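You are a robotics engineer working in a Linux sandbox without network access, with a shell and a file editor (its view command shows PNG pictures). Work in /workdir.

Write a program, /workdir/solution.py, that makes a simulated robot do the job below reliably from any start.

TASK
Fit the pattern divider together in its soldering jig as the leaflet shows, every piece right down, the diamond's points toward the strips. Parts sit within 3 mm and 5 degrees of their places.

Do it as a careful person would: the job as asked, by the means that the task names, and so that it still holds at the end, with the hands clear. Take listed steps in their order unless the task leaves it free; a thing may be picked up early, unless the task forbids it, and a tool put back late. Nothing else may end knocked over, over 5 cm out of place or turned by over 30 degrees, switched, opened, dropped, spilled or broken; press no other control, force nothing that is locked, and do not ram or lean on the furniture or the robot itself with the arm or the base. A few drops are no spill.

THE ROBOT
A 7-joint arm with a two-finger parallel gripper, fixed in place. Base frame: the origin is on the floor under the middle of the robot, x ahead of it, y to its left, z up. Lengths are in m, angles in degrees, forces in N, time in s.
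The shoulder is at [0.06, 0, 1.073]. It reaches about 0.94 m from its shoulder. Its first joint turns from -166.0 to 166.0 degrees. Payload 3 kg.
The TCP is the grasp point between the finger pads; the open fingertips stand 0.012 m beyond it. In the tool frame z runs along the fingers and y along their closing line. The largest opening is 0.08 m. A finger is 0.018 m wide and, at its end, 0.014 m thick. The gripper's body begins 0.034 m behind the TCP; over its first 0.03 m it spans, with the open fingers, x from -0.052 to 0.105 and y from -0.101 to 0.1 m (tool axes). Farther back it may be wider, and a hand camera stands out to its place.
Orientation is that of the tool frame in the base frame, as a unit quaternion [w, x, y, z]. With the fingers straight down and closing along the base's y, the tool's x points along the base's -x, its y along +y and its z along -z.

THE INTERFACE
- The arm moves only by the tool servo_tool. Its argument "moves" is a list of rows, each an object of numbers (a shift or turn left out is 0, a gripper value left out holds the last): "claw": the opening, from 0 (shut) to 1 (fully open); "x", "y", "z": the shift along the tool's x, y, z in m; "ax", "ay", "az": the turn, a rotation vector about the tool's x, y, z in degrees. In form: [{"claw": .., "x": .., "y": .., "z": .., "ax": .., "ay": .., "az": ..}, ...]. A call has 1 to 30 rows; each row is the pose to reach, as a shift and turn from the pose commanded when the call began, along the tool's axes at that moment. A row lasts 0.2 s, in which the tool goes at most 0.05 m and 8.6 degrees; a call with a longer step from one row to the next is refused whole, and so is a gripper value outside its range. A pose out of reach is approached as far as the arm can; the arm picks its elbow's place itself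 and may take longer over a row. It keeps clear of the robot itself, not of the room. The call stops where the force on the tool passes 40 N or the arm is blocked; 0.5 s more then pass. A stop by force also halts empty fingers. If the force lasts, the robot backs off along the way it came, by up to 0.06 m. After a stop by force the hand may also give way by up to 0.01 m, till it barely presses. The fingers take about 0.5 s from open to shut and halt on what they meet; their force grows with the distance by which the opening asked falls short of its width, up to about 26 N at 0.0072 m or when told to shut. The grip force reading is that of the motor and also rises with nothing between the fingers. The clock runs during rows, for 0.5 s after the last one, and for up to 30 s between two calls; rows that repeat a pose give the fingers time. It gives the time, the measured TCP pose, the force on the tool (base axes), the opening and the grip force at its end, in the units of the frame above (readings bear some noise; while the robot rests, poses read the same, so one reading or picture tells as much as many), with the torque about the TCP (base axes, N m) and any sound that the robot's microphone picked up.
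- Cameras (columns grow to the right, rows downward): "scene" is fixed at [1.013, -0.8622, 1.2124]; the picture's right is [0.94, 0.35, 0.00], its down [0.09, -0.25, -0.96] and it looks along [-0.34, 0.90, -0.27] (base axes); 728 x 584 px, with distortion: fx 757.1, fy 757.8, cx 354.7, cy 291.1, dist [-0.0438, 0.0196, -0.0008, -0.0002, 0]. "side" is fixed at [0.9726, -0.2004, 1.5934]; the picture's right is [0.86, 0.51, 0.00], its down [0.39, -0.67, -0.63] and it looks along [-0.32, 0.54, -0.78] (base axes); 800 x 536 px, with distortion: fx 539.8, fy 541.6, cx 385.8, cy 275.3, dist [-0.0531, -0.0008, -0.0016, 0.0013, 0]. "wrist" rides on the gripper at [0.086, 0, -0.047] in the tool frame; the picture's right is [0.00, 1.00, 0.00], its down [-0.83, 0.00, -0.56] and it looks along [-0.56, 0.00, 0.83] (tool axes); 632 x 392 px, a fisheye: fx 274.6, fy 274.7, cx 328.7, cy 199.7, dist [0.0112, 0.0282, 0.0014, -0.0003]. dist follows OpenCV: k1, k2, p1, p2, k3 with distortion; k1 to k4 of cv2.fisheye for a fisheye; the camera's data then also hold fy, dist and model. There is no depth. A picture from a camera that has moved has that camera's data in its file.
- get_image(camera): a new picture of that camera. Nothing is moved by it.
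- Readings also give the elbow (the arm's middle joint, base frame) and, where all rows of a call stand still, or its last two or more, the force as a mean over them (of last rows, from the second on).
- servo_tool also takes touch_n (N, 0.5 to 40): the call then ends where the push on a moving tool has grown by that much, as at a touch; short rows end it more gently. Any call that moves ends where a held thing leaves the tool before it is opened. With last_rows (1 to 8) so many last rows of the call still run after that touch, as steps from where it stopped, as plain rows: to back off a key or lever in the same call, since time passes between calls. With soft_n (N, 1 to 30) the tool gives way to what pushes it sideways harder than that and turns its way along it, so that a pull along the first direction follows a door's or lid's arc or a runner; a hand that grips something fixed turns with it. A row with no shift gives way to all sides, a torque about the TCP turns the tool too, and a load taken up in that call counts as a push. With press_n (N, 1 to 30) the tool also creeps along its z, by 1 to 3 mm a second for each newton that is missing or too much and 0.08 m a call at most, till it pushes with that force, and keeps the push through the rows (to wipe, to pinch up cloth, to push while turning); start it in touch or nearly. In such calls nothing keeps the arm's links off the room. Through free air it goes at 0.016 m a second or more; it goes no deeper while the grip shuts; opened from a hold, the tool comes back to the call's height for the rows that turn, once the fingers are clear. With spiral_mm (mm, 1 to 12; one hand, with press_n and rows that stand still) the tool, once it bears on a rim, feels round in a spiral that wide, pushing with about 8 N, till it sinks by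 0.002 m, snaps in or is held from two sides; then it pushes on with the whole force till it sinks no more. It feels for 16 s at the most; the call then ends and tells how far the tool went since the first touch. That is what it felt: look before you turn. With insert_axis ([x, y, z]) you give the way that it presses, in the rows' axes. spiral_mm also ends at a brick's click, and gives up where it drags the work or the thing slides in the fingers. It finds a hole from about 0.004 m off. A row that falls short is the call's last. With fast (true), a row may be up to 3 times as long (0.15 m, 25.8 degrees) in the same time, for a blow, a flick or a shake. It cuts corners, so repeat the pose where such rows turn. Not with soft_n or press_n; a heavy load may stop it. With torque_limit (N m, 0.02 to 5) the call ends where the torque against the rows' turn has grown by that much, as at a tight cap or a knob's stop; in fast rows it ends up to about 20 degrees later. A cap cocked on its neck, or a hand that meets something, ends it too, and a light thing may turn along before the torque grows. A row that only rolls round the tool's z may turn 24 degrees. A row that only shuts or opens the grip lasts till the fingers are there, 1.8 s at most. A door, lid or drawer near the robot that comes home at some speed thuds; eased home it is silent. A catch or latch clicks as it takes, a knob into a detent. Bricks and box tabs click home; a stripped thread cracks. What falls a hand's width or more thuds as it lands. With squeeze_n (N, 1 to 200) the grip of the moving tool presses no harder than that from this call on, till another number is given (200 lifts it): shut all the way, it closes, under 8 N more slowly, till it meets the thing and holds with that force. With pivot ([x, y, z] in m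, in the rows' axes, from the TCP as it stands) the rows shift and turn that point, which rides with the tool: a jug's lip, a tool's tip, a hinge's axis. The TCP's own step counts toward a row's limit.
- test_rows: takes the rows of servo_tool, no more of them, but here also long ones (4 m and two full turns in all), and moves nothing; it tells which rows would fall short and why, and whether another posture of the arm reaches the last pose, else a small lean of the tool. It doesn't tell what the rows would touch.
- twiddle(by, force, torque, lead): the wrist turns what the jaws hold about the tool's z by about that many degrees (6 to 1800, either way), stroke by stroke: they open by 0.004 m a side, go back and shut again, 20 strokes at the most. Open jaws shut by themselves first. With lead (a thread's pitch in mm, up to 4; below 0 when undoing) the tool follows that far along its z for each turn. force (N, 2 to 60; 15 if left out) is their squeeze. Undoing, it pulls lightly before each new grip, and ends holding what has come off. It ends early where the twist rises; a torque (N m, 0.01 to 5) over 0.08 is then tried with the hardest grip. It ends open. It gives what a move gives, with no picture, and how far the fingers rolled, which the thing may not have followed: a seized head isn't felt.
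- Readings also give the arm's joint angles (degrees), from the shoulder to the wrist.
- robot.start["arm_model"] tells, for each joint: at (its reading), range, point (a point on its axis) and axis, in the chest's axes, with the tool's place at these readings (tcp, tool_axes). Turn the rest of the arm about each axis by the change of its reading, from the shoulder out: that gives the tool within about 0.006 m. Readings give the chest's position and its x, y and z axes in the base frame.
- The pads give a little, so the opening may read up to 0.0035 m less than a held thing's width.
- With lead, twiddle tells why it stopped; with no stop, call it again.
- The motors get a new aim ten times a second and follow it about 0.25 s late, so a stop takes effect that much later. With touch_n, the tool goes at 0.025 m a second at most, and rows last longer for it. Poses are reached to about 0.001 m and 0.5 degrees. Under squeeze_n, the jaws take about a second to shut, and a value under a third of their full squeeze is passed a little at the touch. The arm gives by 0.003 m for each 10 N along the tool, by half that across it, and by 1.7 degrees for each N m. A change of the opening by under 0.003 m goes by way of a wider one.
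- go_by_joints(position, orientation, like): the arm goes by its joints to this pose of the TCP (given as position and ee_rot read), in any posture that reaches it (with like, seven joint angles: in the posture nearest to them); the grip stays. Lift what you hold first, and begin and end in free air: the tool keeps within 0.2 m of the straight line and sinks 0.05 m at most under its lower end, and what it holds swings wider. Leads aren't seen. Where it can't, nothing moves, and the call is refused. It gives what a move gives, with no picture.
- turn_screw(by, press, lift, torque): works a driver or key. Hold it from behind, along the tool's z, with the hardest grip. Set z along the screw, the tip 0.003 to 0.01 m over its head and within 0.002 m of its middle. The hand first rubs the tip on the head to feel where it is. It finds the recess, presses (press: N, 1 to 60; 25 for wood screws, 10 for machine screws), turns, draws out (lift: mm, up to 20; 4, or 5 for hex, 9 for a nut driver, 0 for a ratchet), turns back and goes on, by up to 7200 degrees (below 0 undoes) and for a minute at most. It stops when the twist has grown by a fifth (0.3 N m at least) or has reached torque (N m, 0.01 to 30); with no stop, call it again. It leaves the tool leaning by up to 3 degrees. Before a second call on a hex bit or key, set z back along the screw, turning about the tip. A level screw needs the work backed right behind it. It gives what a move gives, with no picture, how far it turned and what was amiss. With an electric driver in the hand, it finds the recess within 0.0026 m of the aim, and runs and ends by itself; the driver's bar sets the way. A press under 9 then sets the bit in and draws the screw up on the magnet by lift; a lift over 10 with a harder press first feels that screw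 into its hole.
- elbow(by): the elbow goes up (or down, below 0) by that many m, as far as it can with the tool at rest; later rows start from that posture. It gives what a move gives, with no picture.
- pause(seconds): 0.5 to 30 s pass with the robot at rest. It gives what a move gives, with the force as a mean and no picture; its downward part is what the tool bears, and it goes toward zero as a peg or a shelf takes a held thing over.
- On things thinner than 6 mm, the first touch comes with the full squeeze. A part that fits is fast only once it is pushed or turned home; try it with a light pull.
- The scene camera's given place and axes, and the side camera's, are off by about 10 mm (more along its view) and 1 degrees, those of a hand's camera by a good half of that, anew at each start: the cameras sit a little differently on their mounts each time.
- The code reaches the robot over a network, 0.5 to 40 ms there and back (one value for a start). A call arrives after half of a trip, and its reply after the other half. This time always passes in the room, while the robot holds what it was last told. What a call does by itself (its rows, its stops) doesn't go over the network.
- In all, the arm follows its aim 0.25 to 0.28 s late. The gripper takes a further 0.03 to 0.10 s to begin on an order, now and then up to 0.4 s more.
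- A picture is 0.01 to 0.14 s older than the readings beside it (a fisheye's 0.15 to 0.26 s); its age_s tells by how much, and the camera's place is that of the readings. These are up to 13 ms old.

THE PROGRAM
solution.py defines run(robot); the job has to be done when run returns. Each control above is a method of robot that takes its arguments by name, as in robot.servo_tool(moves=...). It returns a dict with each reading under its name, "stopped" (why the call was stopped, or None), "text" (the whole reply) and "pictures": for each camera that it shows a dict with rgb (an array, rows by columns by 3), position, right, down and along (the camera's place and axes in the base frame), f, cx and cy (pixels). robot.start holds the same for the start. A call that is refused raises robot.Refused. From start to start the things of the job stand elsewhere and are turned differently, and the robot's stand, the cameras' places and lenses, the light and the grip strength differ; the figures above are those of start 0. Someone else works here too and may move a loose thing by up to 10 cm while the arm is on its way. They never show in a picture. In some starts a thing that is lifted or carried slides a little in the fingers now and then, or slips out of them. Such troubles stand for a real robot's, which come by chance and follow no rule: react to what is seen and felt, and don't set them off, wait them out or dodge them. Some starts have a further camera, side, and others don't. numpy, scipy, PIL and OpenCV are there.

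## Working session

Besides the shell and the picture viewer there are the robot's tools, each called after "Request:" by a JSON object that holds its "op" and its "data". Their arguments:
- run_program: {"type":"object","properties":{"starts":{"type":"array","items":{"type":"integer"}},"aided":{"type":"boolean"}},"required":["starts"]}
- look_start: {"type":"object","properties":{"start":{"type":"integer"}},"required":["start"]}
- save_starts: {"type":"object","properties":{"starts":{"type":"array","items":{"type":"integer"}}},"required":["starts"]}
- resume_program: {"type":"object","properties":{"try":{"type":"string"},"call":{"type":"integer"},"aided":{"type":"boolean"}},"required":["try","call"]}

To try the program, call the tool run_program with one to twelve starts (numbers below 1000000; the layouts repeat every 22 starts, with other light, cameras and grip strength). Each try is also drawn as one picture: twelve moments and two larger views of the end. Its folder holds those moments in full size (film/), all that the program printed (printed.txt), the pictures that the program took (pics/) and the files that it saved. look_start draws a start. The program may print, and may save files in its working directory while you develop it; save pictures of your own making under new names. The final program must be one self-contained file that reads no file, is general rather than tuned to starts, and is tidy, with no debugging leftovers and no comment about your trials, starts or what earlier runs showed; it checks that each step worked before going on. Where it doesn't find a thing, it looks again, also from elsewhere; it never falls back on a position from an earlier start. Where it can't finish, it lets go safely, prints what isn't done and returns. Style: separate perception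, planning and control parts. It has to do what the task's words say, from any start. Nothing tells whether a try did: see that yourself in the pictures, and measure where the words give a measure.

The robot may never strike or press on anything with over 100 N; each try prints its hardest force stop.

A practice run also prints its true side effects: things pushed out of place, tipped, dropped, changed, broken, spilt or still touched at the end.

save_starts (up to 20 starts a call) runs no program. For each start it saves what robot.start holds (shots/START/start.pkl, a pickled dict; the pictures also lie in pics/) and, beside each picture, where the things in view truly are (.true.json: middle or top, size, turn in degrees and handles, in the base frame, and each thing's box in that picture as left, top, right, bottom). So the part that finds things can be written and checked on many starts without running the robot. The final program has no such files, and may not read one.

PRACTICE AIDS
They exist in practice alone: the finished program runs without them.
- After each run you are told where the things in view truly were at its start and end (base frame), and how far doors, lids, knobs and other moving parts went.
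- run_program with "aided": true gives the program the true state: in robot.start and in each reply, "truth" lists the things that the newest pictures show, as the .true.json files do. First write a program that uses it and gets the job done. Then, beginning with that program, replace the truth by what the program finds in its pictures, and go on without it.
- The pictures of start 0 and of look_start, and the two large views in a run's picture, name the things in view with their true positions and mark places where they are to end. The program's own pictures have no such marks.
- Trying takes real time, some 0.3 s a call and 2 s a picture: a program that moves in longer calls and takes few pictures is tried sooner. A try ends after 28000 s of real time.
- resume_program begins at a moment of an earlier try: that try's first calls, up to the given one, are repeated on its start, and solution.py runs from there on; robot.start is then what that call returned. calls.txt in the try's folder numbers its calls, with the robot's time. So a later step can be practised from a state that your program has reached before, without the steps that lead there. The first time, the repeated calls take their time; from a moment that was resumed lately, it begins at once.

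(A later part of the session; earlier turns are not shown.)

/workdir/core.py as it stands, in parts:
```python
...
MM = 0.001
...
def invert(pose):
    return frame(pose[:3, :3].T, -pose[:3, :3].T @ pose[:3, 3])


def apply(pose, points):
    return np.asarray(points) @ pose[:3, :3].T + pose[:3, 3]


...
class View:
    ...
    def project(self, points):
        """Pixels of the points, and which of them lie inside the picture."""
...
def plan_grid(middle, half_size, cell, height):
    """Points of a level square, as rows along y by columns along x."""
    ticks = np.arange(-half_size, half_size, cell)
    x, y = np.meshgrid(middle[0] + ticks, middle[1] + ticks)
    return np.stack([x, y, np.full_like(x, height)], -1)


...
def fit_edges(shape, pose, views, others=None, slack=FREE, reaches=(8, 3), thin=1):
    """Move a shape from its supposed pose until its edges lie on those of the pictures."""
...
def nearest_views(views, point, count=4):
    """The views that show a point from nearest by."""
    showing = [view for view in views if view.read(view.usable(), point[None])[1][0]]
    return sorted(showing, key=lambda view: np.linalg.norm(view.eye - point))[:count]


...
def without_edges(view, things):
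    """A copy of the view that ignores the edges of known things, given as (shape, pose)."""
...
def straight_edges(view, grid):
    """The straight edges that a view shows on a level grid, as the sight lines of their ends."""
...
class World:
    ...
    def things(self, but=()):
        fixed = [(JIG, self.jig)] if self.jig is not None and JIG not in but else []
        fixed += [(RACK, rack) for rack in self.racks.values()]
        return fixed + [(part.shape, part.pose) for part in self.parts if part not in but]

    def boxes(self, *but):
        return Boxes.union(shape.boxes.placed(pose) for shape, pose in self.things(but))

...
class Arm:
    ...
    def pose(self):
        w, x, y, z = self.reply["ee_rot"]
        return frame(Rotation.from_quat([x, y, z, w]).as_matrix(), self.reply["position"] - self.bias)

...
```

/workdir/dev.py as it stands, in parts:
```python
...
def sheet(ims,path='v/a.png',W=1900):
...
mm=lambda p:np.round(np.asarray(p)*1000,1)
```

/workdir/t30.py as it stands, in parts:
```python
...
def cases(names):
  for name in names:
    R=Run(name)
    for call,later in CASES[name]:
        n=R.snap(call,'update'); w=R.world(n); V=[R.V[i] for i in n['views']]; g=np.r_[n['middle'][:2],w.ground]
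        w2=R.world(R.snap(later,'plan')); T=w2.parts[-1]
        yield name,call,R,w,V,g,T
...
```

```bash
cd /workdir && cat xd.py xi.py dev.py mkres.py lg.sh t30.py t29.py t26.py; cat xe.py
```

```text
# ---- development harness ----
import pickle,time,traceback
np.set_printoptions(suppress=True,linewidth=200,precision=1)
class Spy:
    def __init__(s,r): s.r=r; s.start=r.start; s.Refused=r.Refused; s.log=[]; s.label=''; s.f=open('log.txt','w'); s.snaps=[]
    def __getattr__(s,n):
        def call(**k):
            o=getattr(s.r,n)(**k); s.log.append((s.label,n,k,o)); return o
        return call
    def say(s,*a): print(len(s.log),*a,file=s.f,flush=True)
def instrument(spy):
    def wrapm(cls,name,after=None,label=False):
        f=getattr(cls,name)
        def g(self,*a,**k):
            old=spy.label
            if label: spy.label=name
            t=time.process_time()
            try: r=f(self,*a,**k)
            except Mishap as e:
                if not getattr(e,'told',0): spy.say('MISHAP in',name,e,e.place*1000); e.told=1
                raise
            finally: spy.label=old
            if after:
                o=after(self,r,time.process_time()-t,*a,**k)
                if o is not None: spy.say(name,*o)
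            return r
        setattr(cls,name,g)
    mm=lambda p:np.round(np.asarray(p)*1000,1)
    def pl(self,r,t,shape):
        if r is None: return ('None',shape.name)
        if isinstance(r,Stroke): return ('stroke',r.part.shape.name,mm(r.part.place),'tilt %.0f'%tilt(r.part.pose),'by',mm((r.end-r.start)[:3,3]),'lean %.0f'%tilt(r.start@DOWN),'%.1fs'%t)
        g=r.grasp; return (r.purpose,r.part.shape.name,mm(r.part.place),'tilt %.0f'%tilt(r.part.pose),'cost %.1f'%r.cost,'hold',mm(g.hold[:3,3]),'lean %.0f roll %.0f'%(tilt(g.hold@DOWN),g.roll),'j7 %.0f'%self.reach.roll(r.pick),'%.1fs'%t)
    wrapm(Planner,'next_plan',pl)
    cv=World.convincing
    def conv(self,fit,*a):
        self.lastfit=fit; return cv(self,fit,*a)
    World.convincing=conv
    def cf(self,r,t,part,views):
        f=self.lastfit; seat=self.seat_under(part)
        if r and len(views)>1 and f.score>.8*self.quality and (seat is None or self.is_home(part)): return None
        return (r,part.shape.name,mm(part.place),'%.2f %.2f %.2f %.0f'%(f.score/self.quality,f.detail/self.quality,f.colour,f.seen),'' if seat is None else np.array(misfit(part.shape,part.pose,seat))*(1000,1000,1,1))
    wrapm(World,'confirm',cf)
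    ad=World.adopt
    def adopt(self,fits,views):
        n=len(self.parts); ad(self,fits,views)
        if self.first_views is not views and len(self.clutter) and getattr(self,'begun',0):
            for p in self.parts[n:]:
                f=[f for f in fits if f.pose is p.pose][0]; spy.say('adopt',p.shape.name,mm(p.place),'tilt %.0f'%tilt(p.pose),'%.2f %.2f %.2f'%(f.score/self.quality,f.detail/self.quality,f.colour))
    World.adopt=adopt
    lk=Arm.look
    def look(self):
        v=lk(self); v.i=len(spy.log); spy.mount=self.mount; return v
    Arm.look=look
    def snap(w,what,**k):
        spy.snaps.append(dict(what=what,call=len(spy.log),jig=w.jig,racks={k.name:v for k,v in w.racks.items()},parts=[(p.shape.name,p.pose,[v.i for v in p.views],p.presses,p.misses) for p in w.parts],clutter=w.clutter,quality=w.quality,first=[v.i for v in w.first_views],error=spy.mount.error,grey=spy.mount.grey,**k))
    up=World.update
    def update(self,views,middle,half=.2):
        snap(self,'update',views=[v.i for v in views],middle=middle,half=half); return up(self,views,middle,half)
    World.update=update
    npl=Planner.next_plan
    def next_plan(self,shape):
        snap(self.world,'plan',shape=shape.name); return npl(self,shape)
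    Planner.next_plan=next_plan
    def upd(self,r,t,views,middle,half=.2):
        return (mm(middle),'missing',[s.name for s in self.missing()],'%.1fs'%t)
    wrapm(World,'update',upd)
    wrapm(World,'in_hand',lambda s,r,t,sh,held,v:(None,) if r is None else (difference(held,r)*np.repeat((1000,57.3),3),))
    wrapm(World,'play',lambda s,r,t,*a:(mm(r),) if r.any() else None)
    wrapm(World,'follow_jig',lambda s,r,t,*a:None if r else (r,))
    wrapm(World,'jig_in_place',lambda s,r,t,*a:None if r else (r,))
    wrapm(Planner,'twisting',lambda s,r,t,p,seat:(r is not None,np.array(misfit(p.shape,p.pose,seat))*(1000,1000,1,1)))
    wrapm(World,'move_jig',lambda s,r,t,p:(mm(p[:3,3]),heading(p[:3,0])))
    def fe(self,r,t,goal,force,stride=0):
        if spy.label in('insert','press_home','erect','feel_underside','set_down','drag') and (r or force>2) and stride not in(5*MM,4*MM) or (r and spy.label): return (spy.label,force,'T' if r else '-',mm(self.place-goal[:3,3]),np.array(self.reply['ft_force']),np.array(self.reply['moment'])*100)
    wrapm(Arm,'feel',fe)
    for n in 'approach take inspect insert feel_underside seat set_down park erect press_home look_from let_go drag'.split():
        wrapm(Hands,n,(lambda s,r,t,p:('w',mm(s.arm.opening))) if n=='take' else None,True)
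    def sv(self,r,t):
        w=self.world; w.begun=1; spy.bias=self.arm.bias
        return ('q %.2f'%w.quality,'jig',mm(w.jig[:3,3]),'%.1f'%heading(w.jig[:3,0]),'bias',mm(self.arm.bias),'mount',difference(np.eye(4),self.arm.mount.error)*np.repeat((1000,57.3),3),'clutter',len(w.clutter),mm(w.clutter[:,2].max(initial=0)),'%.0fs'%t)
    wrapm(Job,'survey',sv)
_run=run
def run(robot):
    spy=Spy(robot); instrument(spy)
    try: _run(spy)
    except Exception: spy.say(traceback.format_exc()); raise
    finally: pickle.dump((spy.log,spy.snaps,getattr(spy,'bias',None),{k:v for k,v in robot.start.items() if k!='pictures'}),open('log.pkl','wb'))

# ---- injected drops (practice only) ----
SALT,CHANCE,MOST=1,{'long strip':.3,'cross strip':.3,'ring':.25,'diamond':.5,'handle':.6},6
_hover=Hands.hover; _state={}
def hover(self,goal,rim):
    arm=self.arm; spy=arm.robot
    rng=_state.setdefault('rng',np.random.default_rng(int(abs(sum(spy.start['position']))*1e4)+int(abs(self.world.jig[0,3])*1e3)+SALT))
    if spy.label=='seat' and _state.get('n',0)<MOST and _state.get('last')!=self.load.shape.name+str(len(self.world.open_seats(self.load.shape))) and rng.random()<CHANCE[self.load.shape.name]:
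        _state['n']=_state.get('n',0)+1; _state['last']=self.load.shape.name+str(len(self.world.open_seats(self.load.shape)))
        way=self.planner.way(arm.pose,raised(self.load.tool(goal),rim+.02),arm.opening,self.load.shape.boxes.placed(self.load.held))
        self.go(way[0],stride=.012); k=int(rng.integers(1,len(way)+1)); way=way[1:]+way[-1:]*3
        poses=[arm.pose]
        for g in way: poses+=arm.reach.path(poses[-1],g,.04)
        rows=arm.rows(poses[1:])[:min(k+4,30)]; k=min(k,len(rows)-3)
        for i,r in enumerate(rows[k-1:]): r['claw']=float((arm.opening+.008)/.08) if i<2 else 0.
        spy.say('INJECT',self.load.shape.name,k,len(way)-3,np.round(poses[k][:3,3]*1000))
        arm.reply=spy.servo_tool(moves=rows); arm.grip(0); self.check_load()
    return _hover(self,goal,rim)
Hands.hover=hover
from core import *
import pickle,time
np.set_printoptions(suppress=True,linewidth=170,precision=3)
def rd(s):
    q=s['ee_rot']; return frame(Rotation.from_quat([*q[1:],q[0]]).as_matrix(),s['position'])
def survey(i):
    S=pickle.load(open(f'runs/007_start{i}/survey.pkl','rb')); m=Mount()
    V=[View(v['pic'],m,rd(v['state']),v['state']['grip_width']) for v in S['views']]
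    return V,S['truth0']
SH={'soldering jig':JIG,'long brass strip':LONG_STRIP,'tinned cross strip':CROSS_STRIP,'copper ring':RING,'copper diamond':DIAMOND,'bridge handle':HANDLE}
def tpose(t,board=None):
    sh=SH[t['name']]; P=shift(*t['centre'])@turn('z',t['yaw']+(90 if sh is HANDLE else 0))
    if sh is JIG: P=P@shift(z=-0.016)
    if board is None: return P
    B=shift(*board['centre'])@turn('z',board['yaw'])
    if sh is HANDLE and 1<t['tilt']<6:
        e=[np.abs(apply(invert(B)@P,(s*.075,0,0))[:2])-(.37,.16) for s in(1,-1)]
        P=P@turn('y',t['tilt']*(1 if e[0].max()>e[1].max() else -1))
    if 45>t['tilt']>5 and sh in(RING,DIAMOND):
        l=apply(invert(B),P[:3,3])
        out=B[:3,0]*np.sign(l[0]) if abs(l[0])-.37>abs(l[1])-.16 else B[:3,1]*np.sign(l[1])
        P=nudge(P,np.r_[0,0,0,np.cross(UP,out)*np.radians(t['tilt'])])
    return P
def boardof(T):
    b=np.mean([t['centre'] for t in T if 'brass' in t['name']],0); return dict(centre=[b[0]+.1325,b[1]-.2205,.75],yaw=-45)
CAM=frame(np.array([[0,-.8264,-.5631],[1,0,0],[0,-.5631,.8264]]),(.0858,0,-.0474))
def load(path):
    L=pickle.load(open(path+'/log.pkl','rb')); m=Mount(); V=[]
    for i,(lab,n,k,o) in enumerate(L):
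        if n=='get_image' and 'wrist' in o['pictures']:
            v=View(o['pictures']['wrist'],m,None,L[i-1][3]['grip_width']); v.tool=v.reported@invert(CAM); v.label=lab; v.i=i+1; v.truth=o.get('truth'); V.append(v)
    return V
def draw(view,items,scale=3,others=None,crop=True,gamma=.8):
    im=cv2.resize((255*(view.rgb[...,::-1]/255.)**gamma).astype('u1'),None,fx=scale,fy=scale,interpolation=cv2.INTER_CUBIC); A=[]
    for sh,P in items:
        bl=Boxes.union([sh.boxes.placed(P),view.hand(),others or Boxes()])
        _,px,nr,_,w=visible_edges(sh.edges,P,view,bl); A.append(px)
        for p in px: cv2.circle(im,tuple(np.round(((p+.5)*scale-.5)*8).astype(int).tolist()),6,(0,255,0),-1,cv2.LINE_AA,3)
    A=np.concatenate(A) if A else []
    if crop and len(A):
        a=np.maximum(A.min(0)-12,0).astype(int)*scale; b=(A.max(0)+12).astype(int)*scale; im=im[a[1]:b[1],a[0]:b[0]]
    return im
def sheet(ims,path='v/a.png',W=1900):
    rows=[[]]
    for i in ims:
        if sum(j.shape[1]+4 for j in rows[-1])+i.shape[1]>W and rows[-1]: rows.append([])
        rows[-1].append(i[:,:W])
    out=[]
    for r in rows:
        h=max(i.shape[0] for i in r); x=np.hstack([np.pad(i,((0,h+4-i.shape[0]),(0,4),(0,0))) for i in r]); out.append(x)
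    w=max(o.shape[1] for o in out); cv2.imwrite(path,np.vstack([np.pad(o,((0,0),(0,w-o.shape[1]),(0,0))) for o in out]))
def dd(A,B):
    d=difference(np.eye(4),invert(A)@B); return np.r_[d[:3]*1000,np.degrees(d[3:])]
def ortho(view,P,ur,vr,s=8,gamma=.8):
    u,v=np.meshgrid(np.arange(ur[0],ur[1],1/s),np.arange(vr[0],vr[1],1/s))
    px,ins=view.project(apply(P,np.stack([u,v,0*u],-1)*MM))
    im=cv2.remap(view.rgb,px.astype('f4'),None,cv2.INTER_CUBIC)*ins[...,None]
    im=np.ascontiguousarray((255*(im[...,::-1]/255.)**gamma).astype('u1'))
    for k in range(-400,400):
        if s<4 and k%10: continue
        x=int((k-ur[0])*s); cv2.line(im,(x,0),(x,10 if k%5==0 else 4),(0,255,0),1)
        if k%(10 if s>=4 else 50)==0: cv2.putText(im,str(k),(x-10,24),0,0.4,(0,255,255),1)
        y=int((k-vr[0])*s); cv2.line(im,(0,y),(10 if k%5==0 else 4,y),(0,255,0),1)
        if k%(10 if s>=4 else 50)==0: cv2.putText(im,str(k),(12,y+4),0,0.4,(0,255,255),1)
    return im
def surveyed(i):
    C=pickle.load(open('cal007.pkl','rb')); V,T=survey(i); B=boardof(T); V[0].mount.error=C[i][0]; J=C[i][1]
    b=np.mean([difference(v.reported@invert(CAM),v.tool) for v in V],0)[:3]*(1,1,0)
    items=[(SH[t['name']],shift(*-b)@tpose(t,B)) for t in T if t['name'] in SH]
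    balance_colours(V,J)
    return V,J,items
def match(sh,P,items):
    s,Q=min(items,key=lambda it:np.linalg.norm(it[1][:3,3]-P[:3,3]))
    ax=2 if s in(RING,DIAMOND) else 0
    a=np.degrees(np.arccos(min(1,abs(P[:3,ax]@Q[:3,ax]))))
    r=np.degrees(np.arccos(min(1,max(abs(P[:3,0]@Q[:3,0]),abs(P[:3,0]@Q[:3,1]))))) if s is DIAMOND else 0 if s is RING else np.degrees(np.arccos(np.clip(P[:3,2]@Q[:3,2],-1,1)))
    return f'{"ok" if s is sh else s.name} d{np.linalg.norm(P[:3,3]-Q[:3,3])*1000:.1f} a{a:.0f} r{r:.0f}'
def top(F,key,n=8):
    F=sorted(F,key=lambda f:-key(f)); G=[]
    for f in F:
        if all(np.linalg.norm(f.pose[:3,3]-g.pose[:3,3])>.018 for g in G): G.append(f)
    return G[:n]
def show(G,items): return ' | '.join(f'{f.shape.name[0]} {f.score:.2f} {f.detail:.2f} {f.colour:.2f} '+match(f.shape,f.pose,items) for f in G)
import os
def loadcal(path):
    V=load(path); f=path+'/cal.pkl'
    T=V[0].truth; J=tpose([t for t in T if 'jig' in t['name']][0])
    if not os.path.exists(f):
        st=path.split('start')[-1]; C=pickle.load(open('cal007.pkl','rb'))
        if int(st) in C: e=C[int(st)][0]
        else:
            calibrate_mount([v for v in V if v.label=='find'][:9]+V[:1],J[:3,3]+(0,0,.01)); e=V[0].mount.error
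        pickle.dump(e,open(f,'wb'))
    V[0].mount.error=pickle.load(open(f,'rb'))
    L=pickle.load(open(path+'/log.pkl','rb'))
    b=np.median([difference(v.tool,rd(L[v.i-2][3]))[:3] for v in V],0)
    for v in V: v.tool=rd(L[v.i-2][3]); v.tool[:2,3]-=b[:2]; v.bias=b*(1,1,0)
    balance_colours(V[:1],J)
    return V,shift(*-V[0].bias)@J
NAMES={s.name:s for s in (JIG,RACK,*SEATS)}
class Run:
        import glob
        path=glob.glob('runs/'+path)[0]
        d=pickle.load(open(path+'/log.pkl','rb')); s.log,s.snaps,s.bias=d[:3]; s.start=d[3] if len(d)>3 else pickle.load(open('shots/0/start.pkl','rb')); s.mount=Mount(); s.V={}; s.path=path
        l=s.snaps[-1] if s.snaps else None
        if l is not None: s.mount.error,s.mount.grey=(l['error'],l['grey']) if isinstance(l,dict) else l[6:8]
        if s.bias is None: s.bias=np.zeros(3)
        for i,(lab,n,k,o) in enumerate(s.log):
            if n=='get_image':
                r=s.log[i-1][3]; v=View(o['pictures']['wrist'],s.mount,shift(*-s.bias)@rd(r),r['grip_width']); v.i=i+1; v.label=lab; s.V[i+1]=v
        s.base=s
        if isinstance(l,dict) and l['first'] and l['first'][0]<0:
            for q in sorted(glob.glob('runs/*_'+path.split('_')[-1]))[::-1]:
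                if q<path and os.path.exists(q+'/log.txt') and not open(q+'/log.txt').readline().startswith('3 survey'):
                    s.base=Run(q[5:]); s.V.update({-i:v for i,v in s.base.V.items()}); s.start=s.base.start; break
    def snap(s,call,what=None):
        return [n for n in s.snaps if n['call']<=call and what in(None,n['what'])][-1]
    def world(s,n):
        w=World(); w.jig=n['jig']; w.racks={NAMES[k]:v for k,v in n['racks'].items()}; w.clutter=n['clutter']; w.quality=n['quality']; w.first_views=[s.V[i] for i in n['first']]
        w.parts=[Part(NAMES[a],b,[s.V[i] for i in c],d,e) for a,b,c,d,e in n['parts']]; return w
    def planner(s,w): return Planner(Reach(s.start),w)
    def pics(s,*ii,things=(),scale=1.5,path='v/a.png',crop=False):
        ims=[]
        for i in ii:
            im=draw(s.V[i],things,scale,crop=crop); cv2.putText(im,f'{i} {s.V[i].label}',(5,20),0,.7,(0,255,255),2); ims.append(im)
        sheet(ims,path)
mm=lambda p:np.round(np.asarray(p)*1000,1)
# usage: mkres.py RUN CALL  -> solution.py that resumes with the world snapshot at/before CALL
from dev import *
import sys,base64,zlib
R=Run(sys.argv[1]); n=R.snap(int(sys.argv[2]),sys.argv[3] if len(sys.argv)>3 else None)
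pics={}
for i in map(abs,n['first']):
    v=R.base.V[i]; p=dict(R.base.log[i-1][3]['pictures']['wrist']); p['rgb']=cv2.imencode('.jpg',v.rgb,[cv2.IMWRITE_JPEG_QUALITY,93])[1].tobytes(); pics[i]=(p,v.tool,v.opening)
d=dict(n=n,bias=R.bias,pics=pics,start={k:R.start[k] for k in('arm_model','chest position','chest axes')})
blob=base64.b85encode(zlib.compress(pickle.dumps(d))).decode()
open('xr.py','w').write('''
import base64,zlib
RES=pickle.loads(zlib.decompress(base64.b85decode(%r)))
_ri=Reach.__init__
Reach.__init__=lambda s,start:_ri(s,RES['start'])
def _survey(self):
    n,w=RES['n'],self.world; N={s.name:s for s in(JIG,RACK,*SEATS)}
    self.arm.bias=RES['bias']; self.arm.mount.error,self.arm.mount.grey=n['error'],n['grey']
    w.jig,w.racks,w.clutter,w.quality=n['jig'],{N[k]:v for k,v in n['racks'].items()},n['clutter'],n['quality']
    w.parts=[Part(N[a],b,[]) for a,b,c,d,e in n['parts']]
    for i,(p,tool,op) in RES['pics'].items():
        p['rgb']=cv2.imdecode(np.frombuffer(p['rgb'],'u1'),1); v=View(p,self.arm.mount,tool,op); v.i=-i; w.first_views.append(v)
    self.arm.reply=self.robot.pause(seconds=.5); self.arm.look()
Job.survey=_survey
'''%blob)
print('snapshot at',n['call'],n['what'],[(a,mm(b[:3,3]).tolist()) for a,b,*_ in n['parts']],len(blob))
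#!/bin/bash
# compact log: drops routine lines
grep -v -E "feel insert|confirm True|in_hand \[|take w|play|missing \[\] " runs/$1/log.txt | awk '{k=$2$3$4; if(k==p && ($3=="None"||$2=="MISHAP")) next; p=k; print}' | cut -c1-${2:-170}
from dev import *
import sys
CASES={'016_start5':[(206,216),(276,286),(301,311),(342,352),(368,378),(410,468),(420,468),(592,830),(602,830),(651,830),(773,830)],'016_start10':[(75,112),(84,112),(93,112),(127,137),(167,177),(192,202),(232,242),(271,437),(299,437),(347,437)],'016_start6':[(221,230),(260,269)],'016_start7':[(134,152),(143,152)]}
def cases(names):
  for name in names:
    R=Run(name)
    for call,later in CASES[name]:
        n=R.snap(call,'update'); w=R.world(n); V=[R.V[i] for i in n['views']]; g=np.r_[n['middle'][:2],w.ground]
        w2=R.world(R.snap(later,'plan')); T=w2.parts[-1]
        yield name,call,R,w,V,g,T
if __name__=='__main__':
  for name,call,R,w,V,g,T in cases(sys.argv[1:]):
    sh=T.shape; views=nearest_views(V,g,5); earlier=nearest_views(w.first_views,g,5); fresh=[without_edges(v,w.things()) for v in views]
    f=fit_edges(sh,T.pose,fresh,w.boxes(),reaches=(5,3)); print(name,call,'dist',mm(np.linalg.norm(T.place-g)),'true fit %.2f %.2f %.2f %d w%d'%(f.score/w.quality,f.detail/w.quality,f.colour,f.seen,f.witnesses),'moved',mm(separation(f.pose,T.pose)[0]),'gap',mm(w.boxes().distance(apply(f.pose,sh.skin),.01)))
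    L=long_lines(fresh,g,.2)
    for k,(m,way) in enumerate(L):
        l=apply(invert(f.pose),m+np.outer((-.05,.05),way))
        if np.all(np.hypot(l[:,1],np.abs(l[:,2])-.013)<.004):
            pts=m+np.outer(np.linspace(-.07,.07,29),way); G=strip_guesses(sh,(m,way),views)
            print('    line',k,len(L),'slide',mm(l[:,0].mean()),'old %.2f new %.2f'%(edge_support(earlier,pts,way).mean(),edge_support(views,pts,way).mean()),[(round(s,2),np.round(dd(f.pose,p)[:3]).astype(int).tolist()) for s,p in G[:3]])
    print('    best',' | '.join('%s %.2f %.2f %.2f %d'%(np.round(dd(f.pose,q.pose)[:3]).astype(int),q.score/w.quality,q.detail/w.quality,q.colour,q.seen) for q in top(strip_parts(sh,V,g,.2,w.things(),w.first_views),lambda f:f.merit,2)))
from dev import *
import sys
R=Run(sys.argv[1])
for call in map(int,sys.argv[2:]):
    n=R.snap(call,'plan'); w=R.world(n); P=R.planner(w); t=time.time(); r=P.next_plan(NAMES[n['shape']])
    if isinstance(r,Stroke): print(call,'stroke',mm(r.part.place),mm(r.start[:3,3]),mm((r.end-r.start)[:3,3]),round(tilt(r.start@DOWN)),round(time.time()-t,1))
    else: print(call,r and (r.purpose,r.part.shape.name,mm(r.part.place),mm(r.goal[:3,3]),round(r.cost,1),mm(r.grasp.hold[:3,3]),round(tilt(r.pick@DOWN)),round(P.reach.roll(r.pick))),round(time.time()-t,1))
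from dev import *
import sys
R=Run(sys.argv[1])
for a in sys.argv[2:]:
    a,b=map(int,a.split('-'))
    for i in range(a,b+1):
        lab,n,k,o=R.log[i-1]
        if n=='get_image': print(i,lab,n); continue
        P=shift(*-R.bias)@rd(o)
        print(i,lab,n,{x:y for x,y in k.items() if x!='moves'},len(k.get('moves',[])),'t%.1f'%o['time_s'],mm(P[:3,3]),'lean %.0f'%tilt(P@DOWN),'w',mm(o['grip_width']),'g',o['gripper_force'],o['ft_force'],o['moment'],o['stopped'],o.get('sound',''))
    print()

def _assemble(self):
    w,H,P,arm=self.world,self.hands,self.planner,self.arm; say=self.robot.say
    def strip():
        l=[p for p in w.loose() if p.shape is CROSS_STRIP]
        if not l: self.review(last[0]); l=[p for p in w.loose() if p.shape is CROSS_STRIP]
        last[0]=l[0].place.copy(); return l[0]
    last=[None]; s=strip()
    ring=min(w.parts,key=lambda p:np.linalg.norm(p.place-(.535,.165,.76)))
    goals=[g for g in P.parking_goals(RING,[ring]) if g[1,3]>.5]
    plan=P.transfer('park',ring,upright_grasps(RING),goals,lean=45); H.approach(plan); H.take(plan); H.park(plan.goal); self.search(plan.goal[:3,3])
    tool=next(P.touches(s.place+MM*UP,heading(s.pose[:3,0])+np.arange(0,360,90),w.points(s)))
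    H.drag(Stroke(s,tool,shift(-.05,-.05)@tool)); w.parts.remove(s); last[0]=s.place-(.05,.05,0)
    for place,pitch,sq in ((0,0,200),(0,12,200),(0,0,8),(0,12,8),(12,0,200),(36,0,200),(36,0,8),(36,12,8),(0,24,8),(0,24,200)):
        s=strip(); a=s.pose[:3,0]; yaw=heading(a if a[0]>0 else -a)
        base=shift(*s.place)@turn('z',yaw); pick=base@pinch(1,2,-place,pitch)
        H.travel(pick@shift(z=-.03),.042); arm.feel(pick@shift(z=-6*MM),5,stride=4*MM); arm.feel(pick@shift(z=2*MM),3)
        z0=arm.place[2]-pick[2,3]
        arm.grip(0,press_n=2,squeeze_n=sq); arm.grip(0); z1=arm.place[2]-pick[2,3]; w0=arm.opening; at=arm.pose
        r=arm.move(raised(at,.05),stride=.012,rest=1); res=[r and r[:40],round(arm.opening*1000,1)]
        if arm.opening>.01:
            v=arm.look(); held=invert(pick)@s.pose; h=w.in_hand(CROSS_STRIP,held,v); res.append(None if h is None else difference(held,h)*np.repeat((1000,57.3),3))
            r=arm.move(nudge(raised(at,.09),np.r_[-.05,.08,0,0,0,.6]),raised(at,.05),rest=1); res+=[r and r[:40],round(arm.opening*1000,1)]
            arm.feel(raised(at,-.002),3,stride=4*MM)
        say('TEST',place,pitch,sq,'z %.1f %.1f w %.1f'%(z0*1000,z1*1000,w0*1000),res)
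        arm.grip(.042,squeeze_n=200); H.withdraw(); w.parts.remove(s)
Job.assemble=_assemble
```

View /workdir/start0/pics/000_side.png

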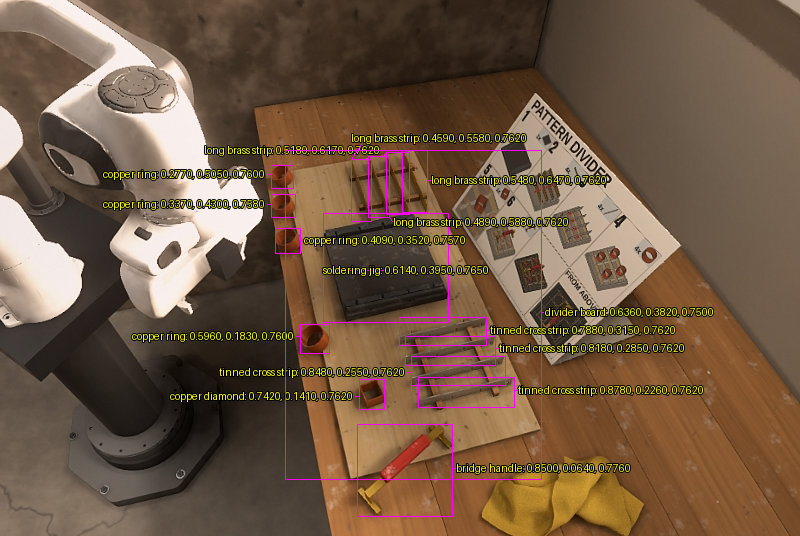

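```bash
cd /workdir && ls runs | tail -30; for s in 5 6 7 10; do echo == $s; ./lg.sh 016_start$s 150 | head -70; done
```

```text
008_start0
008_start1
008_start2
008_start3
009_start0
010_start1
010_start11
010_start2
010_start4
010_start5
010_start6
010_start7
010_start8
011_start0
012_start0
012_start3
013_start1
013_start2
013_start4
013_start5
013_start6
013_start7
013_start8
013_start9
014_start1
015_start1
016_start10
016_start5
016_start6
016_start7
== 5
36 update [749.  189.7 757.6] missing ['long strip', 'ring'] 13.6s
36 survey q 0.70 jig [607.9 423.3 749.3] 134.9 bias [0.4 1.3 0. ] mount [-1.7 -0.9  3.1 -0.4 -0.1 -0.3] clutter 58 823.1 30s
36 next_plan seat long strip [453.  622.1 762.3] tilt 0 cost 0.8 hold [0. 0. 6.] lean 0 roll 0 j7 -77 0.4s
44 INJECT long strip 9 9 [661. 476. 820.]
46 MISHAP in seat the long strip is not in the fingers [661.7 475.9 819.9]
56 adopt long strip [655.3 496.7 777.9] tilt 91 1.17 1.13 0.52
56 next_plan stroke long strip [655.3 496.7 777.9] tilt 91 by [-11.3  11.4   0. ] lean 0 1.2s
59 feel drag 3 T [-0.  -0.2 12.4] [-1.2 -1.  -0.1] [0. 1. 1.]
71 adopt long strip [647.3 505.8 778.3] tilt 92 1.16 1.15 0.40
71 next_plan stroke long strip [647.3 505.8 778.3] tilt 92 by [-11.2  11.4   0. ] lean 0 1.2s
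74 feel drag 3 T [-1.8  0.4 12.8] [ 0.7 -0.4 -0.7] [-2.  0.  0.]
86 adopt long strip [638.9 515.6 779.2] tilt 93 1.19 1.14 0.52
86 next_plan stroke long strip [638.9 515.6 779.2] tilt 93 by [-11.2  11.5   0. ] lean 0 1.0s
89 feel drag 3 T [ 0.7 -0.4 12.6] [-0.7  0.6  0. ] [ 1. -2.  3.]
101 adopt long strip [629.1 527.2 780.1] tilt 92 1.15 1.13 0.50
101 next_plan stroke long strip [629.1 527.2 780.1] tilt 92 by [-14.9  -5.9   0. ] lean 0 1.1s
104 feel drag 3 T [-0.1 -0.3 12.8] [ 0.  -0.8  2. ] [1. 2. 1.]
116 adopt long strip [615.9 521.4 780.6] tilt 91 1.22 1.22 0.47
116 next_plan stroke long strip [615.9 521.4 780.6] tilt 91 by [-14.8  -6.    0. ] lean 0 1.4s
119 feel drag 3 T [-0.3  1.4 12.9] [0.2 0.  0.4] [-1.  0.  0.]
131 adopt long strip [602.7 514.2 780.8] tilt 91 1.18 1.15 0.60
131 next_plan stroke long strip [602.7 514.2 780.8] tilt 91 by [-11.2 -11.4   0. ] lean 0 2.3s
134 feel drag 3 T [-0.4  0.  13. ] [ 0.4 -0.2  0.2] [-2.  4. -1.]
146 adopt long strip [593.6 503.6 780.7] tilt 91 1.18 1.17 0.50
146 next_plan stroke long strip [593.6 503.6 780.7] tilt 91 by [-11.2 -11.5   0. ] lean 0 2.7s
149 feel drag 3 T [ 0.1 -0.8 13. ] [-0.5 -0.1  0.8] [-3. -2. -1.]
161 adopt long strip [583.3 494.2 780.5] tilt 90 1.19 1.14 0.64
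161 next_plan stroke long strip [583.3 494.2 780.5] tilt 90 by [-11.1 -11.5   0. ] lean 0 1.6s
164 feel drag 3 T [ 0.3 -0.  13.3] [-0.4 -0.2  0.6] [-5.  2.  1.]
176 adopt long strip [574.  483.6 780.6] tilt 90 1.16 1.15 0.62
176 next_plan stroke long strip [574.  483.6 780.6] tilt 90 by [-10.9 -11.7   0. ] lean 0 1.6s
179 feel drag 3 T [ 0.2 -0.  13. ] [-0.1  0.   0.8] [ 4. -1. -2.]
191 adopt long strip [564.1 472.5 781.1] tilt 91 1.17 1.12 0.68
191 next_plan stroke long strip [564.1 472.5 781.1] tilt 91 by [-14.5  -6.8   0. ] lean 0 2.3s
194 feel drag 3 T [ 0.6 -0.  12.6] [0.2 0.1 1. ] [-1.  1. -2.]
206 update [549.6 465.7 781.1] missing ['long strip'] 0.8s
216 adopt long strip [551.2 466.4 780.7] tilt 89 1.20 1.21 0.70
216 next_plan stroke long strip [551.2 466.4 780.7] tilt 89 by [-10.7 -11.9   0. ] lean 0 1.8s
219 feel drag 3 T [-0.  -0.3 13.4] [0.  0.2 0.6] [ 2. -1.  0.]
231 adopt long strip [541.2 455.  780.8] tilt 89 1.19 1.17 0.66
231 next_plan stroke long strip [541.2 455.  780.8] tilt 89 by [-10.6 -12.    0. ] lean 0 3.6s
234 feel drag 3 T [ 0.8  0.9 13.1] [-0.3 -0.3  0.2] [ 2. -3. -3.]
246 adopt long strip [531.3 442.7 780.5] tilt 89 1.18 1.15 0.61
246 next_plan stroke long strip [531.3 442.7 780.5] tilt 89 by [-10.5 -12.    0. ] lean 0 2.3s
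249 feel drag 3 T [-0.3 -0.1 13.2] [-0.5 -0.8  0.8] [-2.  1.  1.]
261 adopt long strip [522.7 431.6 780.6] tilt 89 1.20 1.15 0.63
261 next_plan stroke long strip [522.7 431.6 780.6] tilt 89 by [-10.4 -12.2   0. ] lean 0 3.1s
264 feel drag 3 T [-0.7  1.6 13.1] [0.  0.6 0.8] [ 0. -2. -1.]
276 update [512.4 419.4 780.6] missing ['long strip'] 0.4s
286 adopt long strip [513.7 417.9 780.1] tilt 88 1.19 1.15 0.75
286 next_plan stroke long strip [513.7 417.9 780.1] tilt 88 by [-10.2 -12.3   0. ] lean 0 1.5s
289 feel drag 3 T [-0.6  1.6 13.5] [ 0.8 -0.8  0.6] [-1.  0. -1.]
301 update [503.6 405.6 780.1] missing ['long strip'] 0.7s
311 adopt long strip [505.1 405.  779.9] tilt 90 1.19 1.19 0.75
311 next_plan stroke long strip [505.1 405.  779.9] tilt 90 by [-14.1  -7.6   0. ] lean 0 1.6s
314 feel drag 3 T [-0.7  0.4 13.1] [-0.5 -0.6  0.2] [1. 2. 1.]
326 adopt long strip [489.2 390.5 760.6] tilt 33 1.16 1.11 0.79
326 next_plan stroke long strip [489.2 390.5 760.6] tilt 33 by [-22.6 -22.6   0. ] lean 0 0.8s
330 feel drag 3 T [ 0.2 -0.8 13.3] [-0.3  0.2  1. ] [-3.  3. -4.]
342 update [466.6 367.9 760.6] missing ['long strip'] 0.6s
352 adopt long strip [488.7 390.6 759.2] tilt 32 1.09 0.89 0.58
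352 next_plan stroke long strip [488.7 390.6 759.2] tilt 32 by [-28.3 -28.3   0. ] lean 0 0.8s
356 feel drag 3 T [-0.9 -0.7 13. ] [-0.4 -0.1  0.6] [-1.  1.  2.]
368 update [460.4 362.3 759.2] missing ['long strip'] 0.9s
378 adopt long strip [489.3 390.9 760.4] tilt 33 1.13 0.90 0.52
378 next_plan stroke long strip [489.3 390.9 760.4] tilt 33 by [-22.6 -22.6   0. ] lean 0 0.7s
382 feel drag 3 T [-0.8 -1.2 12.2] [-0.1 -0.4  0.3] [ 0.  0. -3.]
394 adopt long strip [491.1 392.5 761.6] tilt 22 1.17 1.21 0.75
394 next_plan stroke long strip [491.1 392.5 761.6] tilt 22 by [-28.3 -28.3   0. ] lean 0 7.8s
398 feel drag 3 T [-0.5 -0.8 11.2] [-0.6 -0.4  0.5] [ 2. -1. -3.]
== 6
36 update [751.3 220.6 774.9] missing ['long strip', 'ring'] 12.4s
36 survey q 0.64 jig [600.9 448.7 748.6] 38.9 bias [ 0.9 -0.8  0. ] mount [ 3.8 -0.7  0.9  0.2 -0.3 -0. ] clutter 34 828.6 28s
36 next_plan seat long strip [387.3 629.7 761.7] tilt 0 cost 0.5 hold [0. 0. 6.] lean 0 roll 0 j7 -72 0.4s
44 INJECT long strip 5 13 [487. 538. 821.]
46 MISHAP in seat the long strip is not in the fingers [566.9 464.7 822.3]
55 adopt long strip [479.2 563.1 774.2] tilt 86 1.28 1.21 0.77
55 next_plan park ring [354.  572.3 762.4] tilt 0 cost 0.1 hold [ 0.  0. 15.] lean 0 roll 0 j7 -27 1.4s
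67 feel set_down 3 T [-0.7 -0.3  8.3] [ 0.6 -0.5  0.4] [1. 0. 0.]
78 adopt ring [618.7 285.1 761.8] tilt 0 1.05 1.07 0.56
78 next_plan erect long strip [479.2 563.1 774.2] tilt 86 cost 21.1 hold [0. 7. 0.] lean 90 roll 0 j7 -53 0.4s
90 feel set_down 3 T [0.6 0.2 8.9] [0.7 0.8 0.4] [1. 1. 0.]
94 feel erect 3 T [0.1 0.4 3.6] [-0.3  0.5  1.6] [ 3.  0. -1.]
104 jig_in_place False
113 move_jig [599.3 451.2 748.6] 38.168494464130696
122 next_plan seat long strip [417.  659.3 761.7] tilt 1 cost 0.6 hold [0. 0. 6.] lean 0 roll 0 j7 -73 1.0s
139 next_plan seat long strip [446.8 689.  761.7] tilt 0 cost 1.5 hold [0.  0.  7.1] lean 8 roll 0 j7 -76 0.7s
148 INJECT long strip 6 13 [510. 588. 820.]
150 MISHAP in seat the long strip is not in the fingers [551.2 522.  823.5]
159 adopt long strip [490.4 597.1 764.8] tilt 92 1.23 1.13 0.81
159 next_plan erect long strip [490.4 597.1 764.8] tilt 92 cost 21.3 hold [ 0. -7.  0.] lean 90 roll 0 j7 -39 0.1s
171 feel set_down 3 T [ 0.5 -0.   9. ] [-0.1 -0.1  0.3] [ 6.  8. -2.]
175 feel erect 3 T [-0.   0.2  4. ] [-0.9  0.5  0.1] [ 0.  5. -1.]
180 MISHAP in erect the long strip did not stand up [376.3 618.4 748.6]
189 confirm False ring [247.2 629.2 762.3] 0.29 0.33 0.27 942 
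189 adopt ring [254.7 639.9 761.6] tilt 0 1.01 1.01 0.56
189 adopt long strip [376.2 617.2 748.5] tilt 88 1.11 1.05 0.69
189 next_plan seat long strip [476.6 718.6 761.6] tilt 1 cost 10.1 hold [ 0.   0.  15.6] lean 24 roll 8 j7 -78 0.5s
192 confirm False long strip [476.6 718.6 761.6] 0.25 0.22 0.03 787 
192 MISHAP in approach the long strip is no longer where it was [476.6 718.6 761.6]
201 adopt long strip [486.9 726.6 760.8] tilt 6 1.07 1.00 0.77
201 next_plan erect long strip [376.2 617.2 748.5] tilt 88 cost 23.4 hold [ 0. 11.  0.] lean 90 roll 0 j7 -71 1.3s
207 feel take 3 T [-0.1  0.8  4. ] [0.1 0.3 0. ] [-2.  3. -1.]
210 MISHAP in set_down the long strip is not in the fingers [376.4 616.9 775.1]
221 update [376.4 616.9 775.1] missing ['long strip'] 0.8s
230 adopt long strip [376.4 617.4 748.7] tilt 89 1.09 1.06 0.68
230 next_plan erect long strip [376.4 617.4 748.7] tilt 89 cost 21.5 hold [ 0. 11.  0.] lean 90 roll 0 j7 -71 0.9s
236 feel take 3 T [ 0.1 -0.3  3. ] [ 1.1 -0.6 -0.3] [0. 2. 1.]
242 feel set_down 3 - [-0.3  0.4 -0.4] [ 0.5  0.1 -0.9] [-1.  0.  1.]
246 feel erect 3 T [1.  0.3 4. ] [ 0.2 -0.3 -0.1] [-2.  1. -1.]
251 MISHAP in erect the long strip did not stand up [376.3 618.4 748.6]
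260 update [376.3 618.4 748.6] missing ['long strip'] 0.7s
269 adopt long strip [375.8 617.7 748.4] tilt 87 1.10 1.05 0.68
269 next_plan None long strip
== 7
36 update [711.2 153.4 766.2] missing ['long strip', 'ring'] 12.3s
36 survey q 0.74 jig [571.8 388.8 748.9] 134.9 bias [ 1.  -0.1  0. ] mount [  5.7   2.9 -16.5   0.5   0.3   0.2] clutter 20 804.8 32s
36 next_plan seat long strip [387.  557.9 761.9] tilt 1 cost 0.9 hold [0. 0. 6.] lean 0 roll 0 j7 -75 0.3s
53 next_plan seat long strip [446.4 617.1 761.9] tilt 1 cost 0.9 hold [0. 0. 6.] lean 0 roll 0 j7 -77 0.4s
70 next_plan seat long strip [416.6 587.5 761.9] tilt 1 cost 0.9 hold [0. 0. 6.] lean 0 roll 0 j7 -76 0.2s
87 next_plan seat long strip [476.2 646.8 761.9] tilt 1 cost 0.9 hold [0. 0. 6.] lean 0 roll 0 j7 -78 0.1s
115 next_plan seat cross strip [776.  255.1 761.9] tilt 0 cost 1.2 hold [ 0.  0. 13.] lean 0 roll 0 j7 -25 0.4s
123 INJECT cross strip 11 11 [518. 441. 841.]
125 MISHAP in seat the cross strip is not in the fingers [519.  440.  842.1]
134 update [519.  440.  842.1] missing ['cross strip'] 2.7s
143 update [776.  255.1 761.9] missing ['cross strip'] 1.8s
152 adopt cross strip [528.6 432.3 794.6] tilt 0 1.20 1.15 0.99
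152 next_plan seat cross strip [528.6 432.3 794.6] tilt 0 cost 1.4 hold [ 0.  0. 13.] lean 0 roll 0 j7 -2 0.1s
169 next_plan seat cross strip [746.2 284.8 761.9] tilt 0 cost 0.2 hold [0. 0. 6.] lean 0 roll 0 j7 -22 0.2s
177 INJECT cross strip 5 8 [627. 362. 834.]
179 MISHAP in seat the cross strip is not in the fingers [553.9 405.2 832.9]
188 adopt cross strip [641.1 355.2 796.4] tilt 91 1.18 1.18 0.99
188 next_plan erect cross strip [641.1 355.2 796.4] tilt 91 cost 24.2 hold [  0.  -12.6   0. ] lean 90 roll 0 j7 -13 0.2s
200 feel set_down 3 T [ 1.  -0.7  8.9] [ 0.1 -0.4 -0.5] [0. 1. 0.]
204 feel erect 3 T [-0.2 -0.4  3.5] [0.1 0.5 0. ] [-2.  2. -4.]
209 MISHAP in erect the cross strip did not stand up [376.  546.9 748.9]
218 adopt cross strip [376.7 544.9 750.4] tilt 95 1.03 1.00 1.00
218 next_plan seat cross strip [805.5 225.3 761.9] tilt 0 cost 0.2 hold [0. 0. 6.] lean 0 roll 0 j7 -28 0.5s
248 feel feel_underside 3 - [-0.6  0.1  1. ] [-0.8  0.6 -0.7] [-2. -1.  0.]
297 feel feel_underside 3 - [-0.2  0.8 -0.2] [-0.1 -0.2 -1. ] [0. 2. 2.]
340 MISHAP in seat the cross strip does not go into its seat [554.1 406.5 781.9]
358 move_jig [576.6 394.  748.9] 134.178608494526
358 next_plan seat cross strip [805.7 225.5 761.9] tilt 0 cost 0.2 hold [0. 0. 6.] lean 0 roll 0 j7 -28 0.5s
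375 next_plan seat cross strip [716.6 314.5 761.9] tilt 0 cost 0.2 hold [0. 0. 6.] lean 0 roll 0 j7 -19 0.5s
407 feel feel_underside 3 T [-0.  1.  8.] [0.1 0.3 0.6] [ 6. -4.  1.]
430 next_plan None cross strip
== 10
36 update [695.2 199.5 760.7] missing ['long strip', 'ring', 'handle'] 12.7s
36 update [338.4 604.8 760.7] missing ['handle'] 6.5s
46 update [538.4 423.7 749.1] missing ['handle'] 1.2s
56 survey q 0.74 jig [538.4 423.7 749.1] 135.0 bias [-0.9  0.3  0. ] mount [-2.7  5.4 -8.8 -0.2 -0.5 -0.2] clutter 100 822.0 36s
56 next_plan seat long strip [383.4 622.4 762.1] tilt 0 cost 0.7 hold [0. 0. 6.] lean 0 roll 0 j7 -72 0.6s
64 INJECT long strip 5 9 [499. 541. 820.]
66 MISHAP in seat the long strip is not in the fingers [593.8 476.9 819.5]
75 update [593.8 476.9 819.5] missing ['long strip'] 1.2s
84 update [383.4 622.4 762.1] missing ['long strip'] 1.2s
93 update [538.4 423.7 749.1] missing ['long strip'] 1.0s
103 update [704.2 236.6 749.1] missing ['long strip'] 1.0s
112 adopt long strip [485.6 565.  775.1] tilt 93 1.11 1.12 0.86
112 next_plan stroke long strip [485.6 565.  775.1] tilt 93 by [-13.5   8.6   0. ] lean 0 1.5s
115 feel drag 3 T [ 0.2  0.2 15. ] [ 0.9 -0.1  1.4] [ 1. -1.  1.]
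127 update [472.1 573.7 775.1] missing ['long strip'] 2.5s
137 adopt long strip [471.7 574.4 771.2] tilt 93 1.07 1.10 0.82
137 next_plan stroke long strip [471.7 574.4 771.2] tilt 93 by [-13.5   8.6   0. ] lean 0 1.6s
140 feel drag 3 T [-0.2 -1.5 15.9] [-0.4 -0.1  1.5] [ 0. -3.  0.]
152 adopt long strip [458.3 584.4 768.8] tilt 93 1.13 1.10 0.82
152 next_plan stroke long strip [458.3 584.4 768.8] tilt 93 by [13.4 -8.7  0. ] lean 0 1.4s
155 feel drag 3 T [-0.3 -0.9 15.1] [-0.7 -0.2  0.3] [ 2. -4. -4.]
167 update [471.7 575.7 768.8] missing ['long strip'] 0.8s
177 adopt long strip [468.1 578.3 770.1] tilt 93 1.07 1.12 0.82
177 next_plan stroke long strip [468.1 578.3 770.1] tilt 93 by [-31.2  -7.    0. ] lean 0 1.4s
180 feel drag 3 T [-0.7 -0.5 15.5] [-1.  1.  1.] [ 0. -3. -1.]
192 update [436.9 571.3 770.1] missing ['long strip'] 1.4s
202 adopt long strip [437.9 573.9 767.4] tilt 92 1.06 1.05 0.83
202 next_plan stroke long strip [437.9 573.9 767.4] tilt 92 by [-13.5   8.6   0. ] lean 0 1.7s
205 feel drag 3 T [ 0.2  0.7 15.5] [-0.2  0.6  0.2] [-2. -3. -3.]
217 adopt long strip [425.  582.3 766.5] tilt 92 1.10 1.02 0.84
217 next_plan stroke long strip [425.  582.3 766.5] tilt 92 by [31.3  6.6  0. ] lean 0 2.4s
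220 feel drag 3 T [ 1.7 -0.4 15.1] [-0.5  0.2  0.8] [-3.  1. -1.]
232 update [456.3 588.9 766.5] missing ['long strip'] 1.3s
242 adopt long strip [451.5 590.5 767.3] tilt 92 1.07 1.11 0.86
242 next_plan stroke long strip [451.5 590.5 767.3] tilt 92 by [-19.8 -13.5   0. ] lean 0 1.5s
244 feel drag 3 T [ 1.7  0.9 -0.4] [ 0.2 -0.9  0.3] [1. 2. 1.]
256 adopt long strip [431.  578.2 766.7] tilt 93 1.13 1.07 0.82
256 next_plan stroke long strip [431.  578.2 766.7] tilt 93 by [-13.3   8.9   0. ] lean 0 1.5s
259 feel drag 3 T [ 1.  -0.3 15.3] [-0.8 -0.4  0.9] [-3. -2. -4.]
271 update [417.7 587.1 766.7] missing ['long strip'] 0.9s
280 update [538.4 423.7 749.1] missing ['long strip'] 0.9s
290 update [704.2 236.6 749.1] missing ['long strip'] 1.3s
299 update [372.7 610.9 749.1] missing ['long strip'] 0.8s
309 update [816.9 109.3 749.1] missing ['long strip'] 0.8s
319 update [259.9 738.1 749.1] missing ['long strip'] 1.0s
328 update [418.6 317.6 749.1] missing ['long strip'] 1.0s
338 update [584.4 130.5 749.1] missing ['long strip'] 1.5s
347 update [252.9 504.8 749.1] missing ['long strip'] 0.7s
357 update [697.1   3.2 749.1] missing ['long strip'] 1.3s
367 update [140.2 632.  749.1] missing ['long strip'] 1.5s
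367 next_plan seat long strip [353.7 591.9 762.1] tilt 1 cost 0.8 hold [0. 0. 6.] lean 0 roll 0 j7 -71 0.2s
384 next_plan seat long strip [443.  681.9 762.1] tilt 0 cost 0.7 hold [0. 0. 6.] lean 0 roll 0 j7 -74 0.3s
401 next_plan seat long strip [414.  652.9 762.1] tilt 7 cost 1.8 hold [0. 0. 6.] lean 0 roll 0 j7 -74 0.1s
418 next_plan None long strip
428 update [538.4 423.7 749.1] missing ['long strip'] 0.9s
437 adopt long strip [414.5 581.3 761.7] tilt 94 1.12 1.06 0.76
437 next_plan erect long strip [414.5 581.3 761.7] tilt 94 cost 27.0 hold [-10.    8.6  -1.5] lean 100 roll 0 j7 -89 0.3s
443 feel take 3 T [-0.6  0.4  0.7] [ 1.  -0.7  0.9] [ 5. -1. -1.]
449 feel set_down 3 T [ 0.4 -0.2  9.4] [ 0.2 -0.7  0.5] [-1.  0.  4.]
453 feel erect 3 T [0.7 0.5 3.6] [ 0.4 -1.6  0.1] [-1.  1.  1.]
460 INJECT long strip 5 9 [422. 464. 829.]
462 MISHAP in seat the long strip is not in the fingers [486.5 374.1 828.7]
472 adopt long strip [396.6 498.9 782.6] tilt 13 1.13 1.11 0.69
472 next_plan seat long strip [396.6 498.9 782.6] tilt 13 cost 0.9 hold [0. 0. 6.] lean 0 roll 0 j7 -75 0.1s
499 next_plan seat cross strip [683.4 349.3 761.4] tilt 0 cost 1.3 hold [ 0.  0. 13.] lean 0 roll 0 j7 -16 0.4s
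515 next_plan seat cross strip [713.1 319.4 762.1] tilt 0 cost 0.3 hold [0. 0. 6.] lean 0 roll 0 j7 -19 0.3s
532 next_plan seat cross strip [743.  289.5 762.1] tilt 1 cost 1.4 hold [ 0.  0. 13.] lean 0 roll 0 j7 -22 0.3s
550 next_plan seat cross strip [772.5 260.1 762.1] tilt 0 cost 3.7 hold [ 0.  0. 13.] lean 0 roll 4 j7 -24 0.2s
577 next_plan seat ring [336.8 402.9 762.2] tilt 0 cost 0.1 hold [ 0.  0. 15.] lean 0 roll 0 j7 -35 0.1s
595 next_plan seat ring [263.6 492.1 761.7] tilt 0 cost 0.1 hold [ 0.  0. 15.] lean 0 roll 0 j7 -37 0.1s
```

```bash
cd /workdir && cat > t31.py <<'E'
from t30 import *
ims=[]
want={int(a) for a in sys.argv[2:]}
for name,call,R,w,V,g,T in cases(sys.argv[1:2]):
    if call not in want: continue
    sh=T.shape; views=nearest_views(V,g,5); fresh=[without_edges(v,w.things()) for v in views]
    f=fit_edges(sh,T.pose,fresh,w.boxes(),reaches=(5,3))
    grid=plan_grid(g,.2,.9*MM,g[2]+.015)
    for v in fresh:
        im=cv2.resize(v.rgb[...,::-1],None,fx=2,fy=2,interpolation=cv2.INTER_CUBIC)
        for r in straight_edges(v,grid):
            p=v.project(v.eye+r*.2)[0]*2+.5; cv2.line(im,tuple(p[0].astype(int).tolist()),tuple(p[1].astype(int).tolist()),(0,255,0),1)
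        px=v.project(apply(f.pose,sh.skin))[0]*2; a=np.maximum(px.min(0)-40,0).astype(int); b=(px.max(0)+40).astype(int)
        ims.append(im[a[1]:b[1],a[0]:b[0]]); print(call,mm(v.eye-f.pose[:3,3]),mm(apply(invert(f.pose),v.eye)))
sheet(ims)
E
python3 t31.py 016_start5 206 276
```

```text
206 [-107.8   38.6  178.5] [-125.2 -165.5  -43.7]
206 [  37.1 -108.9  179.8] [  79.8 -189.8  -56.4]
206 [-57.9 -55.5 198.2] [ -28.  -196.1  -80.3]
276 [  35.1 -106.9  180.1] [  76.6 -190.5  -54.3]
276 [-107.1   42.   180.9] [-126.9 -170.1  -30.6]
276 [-57.7 -53.7 197.2] [ -29.9 -197.5  -72.2]
```

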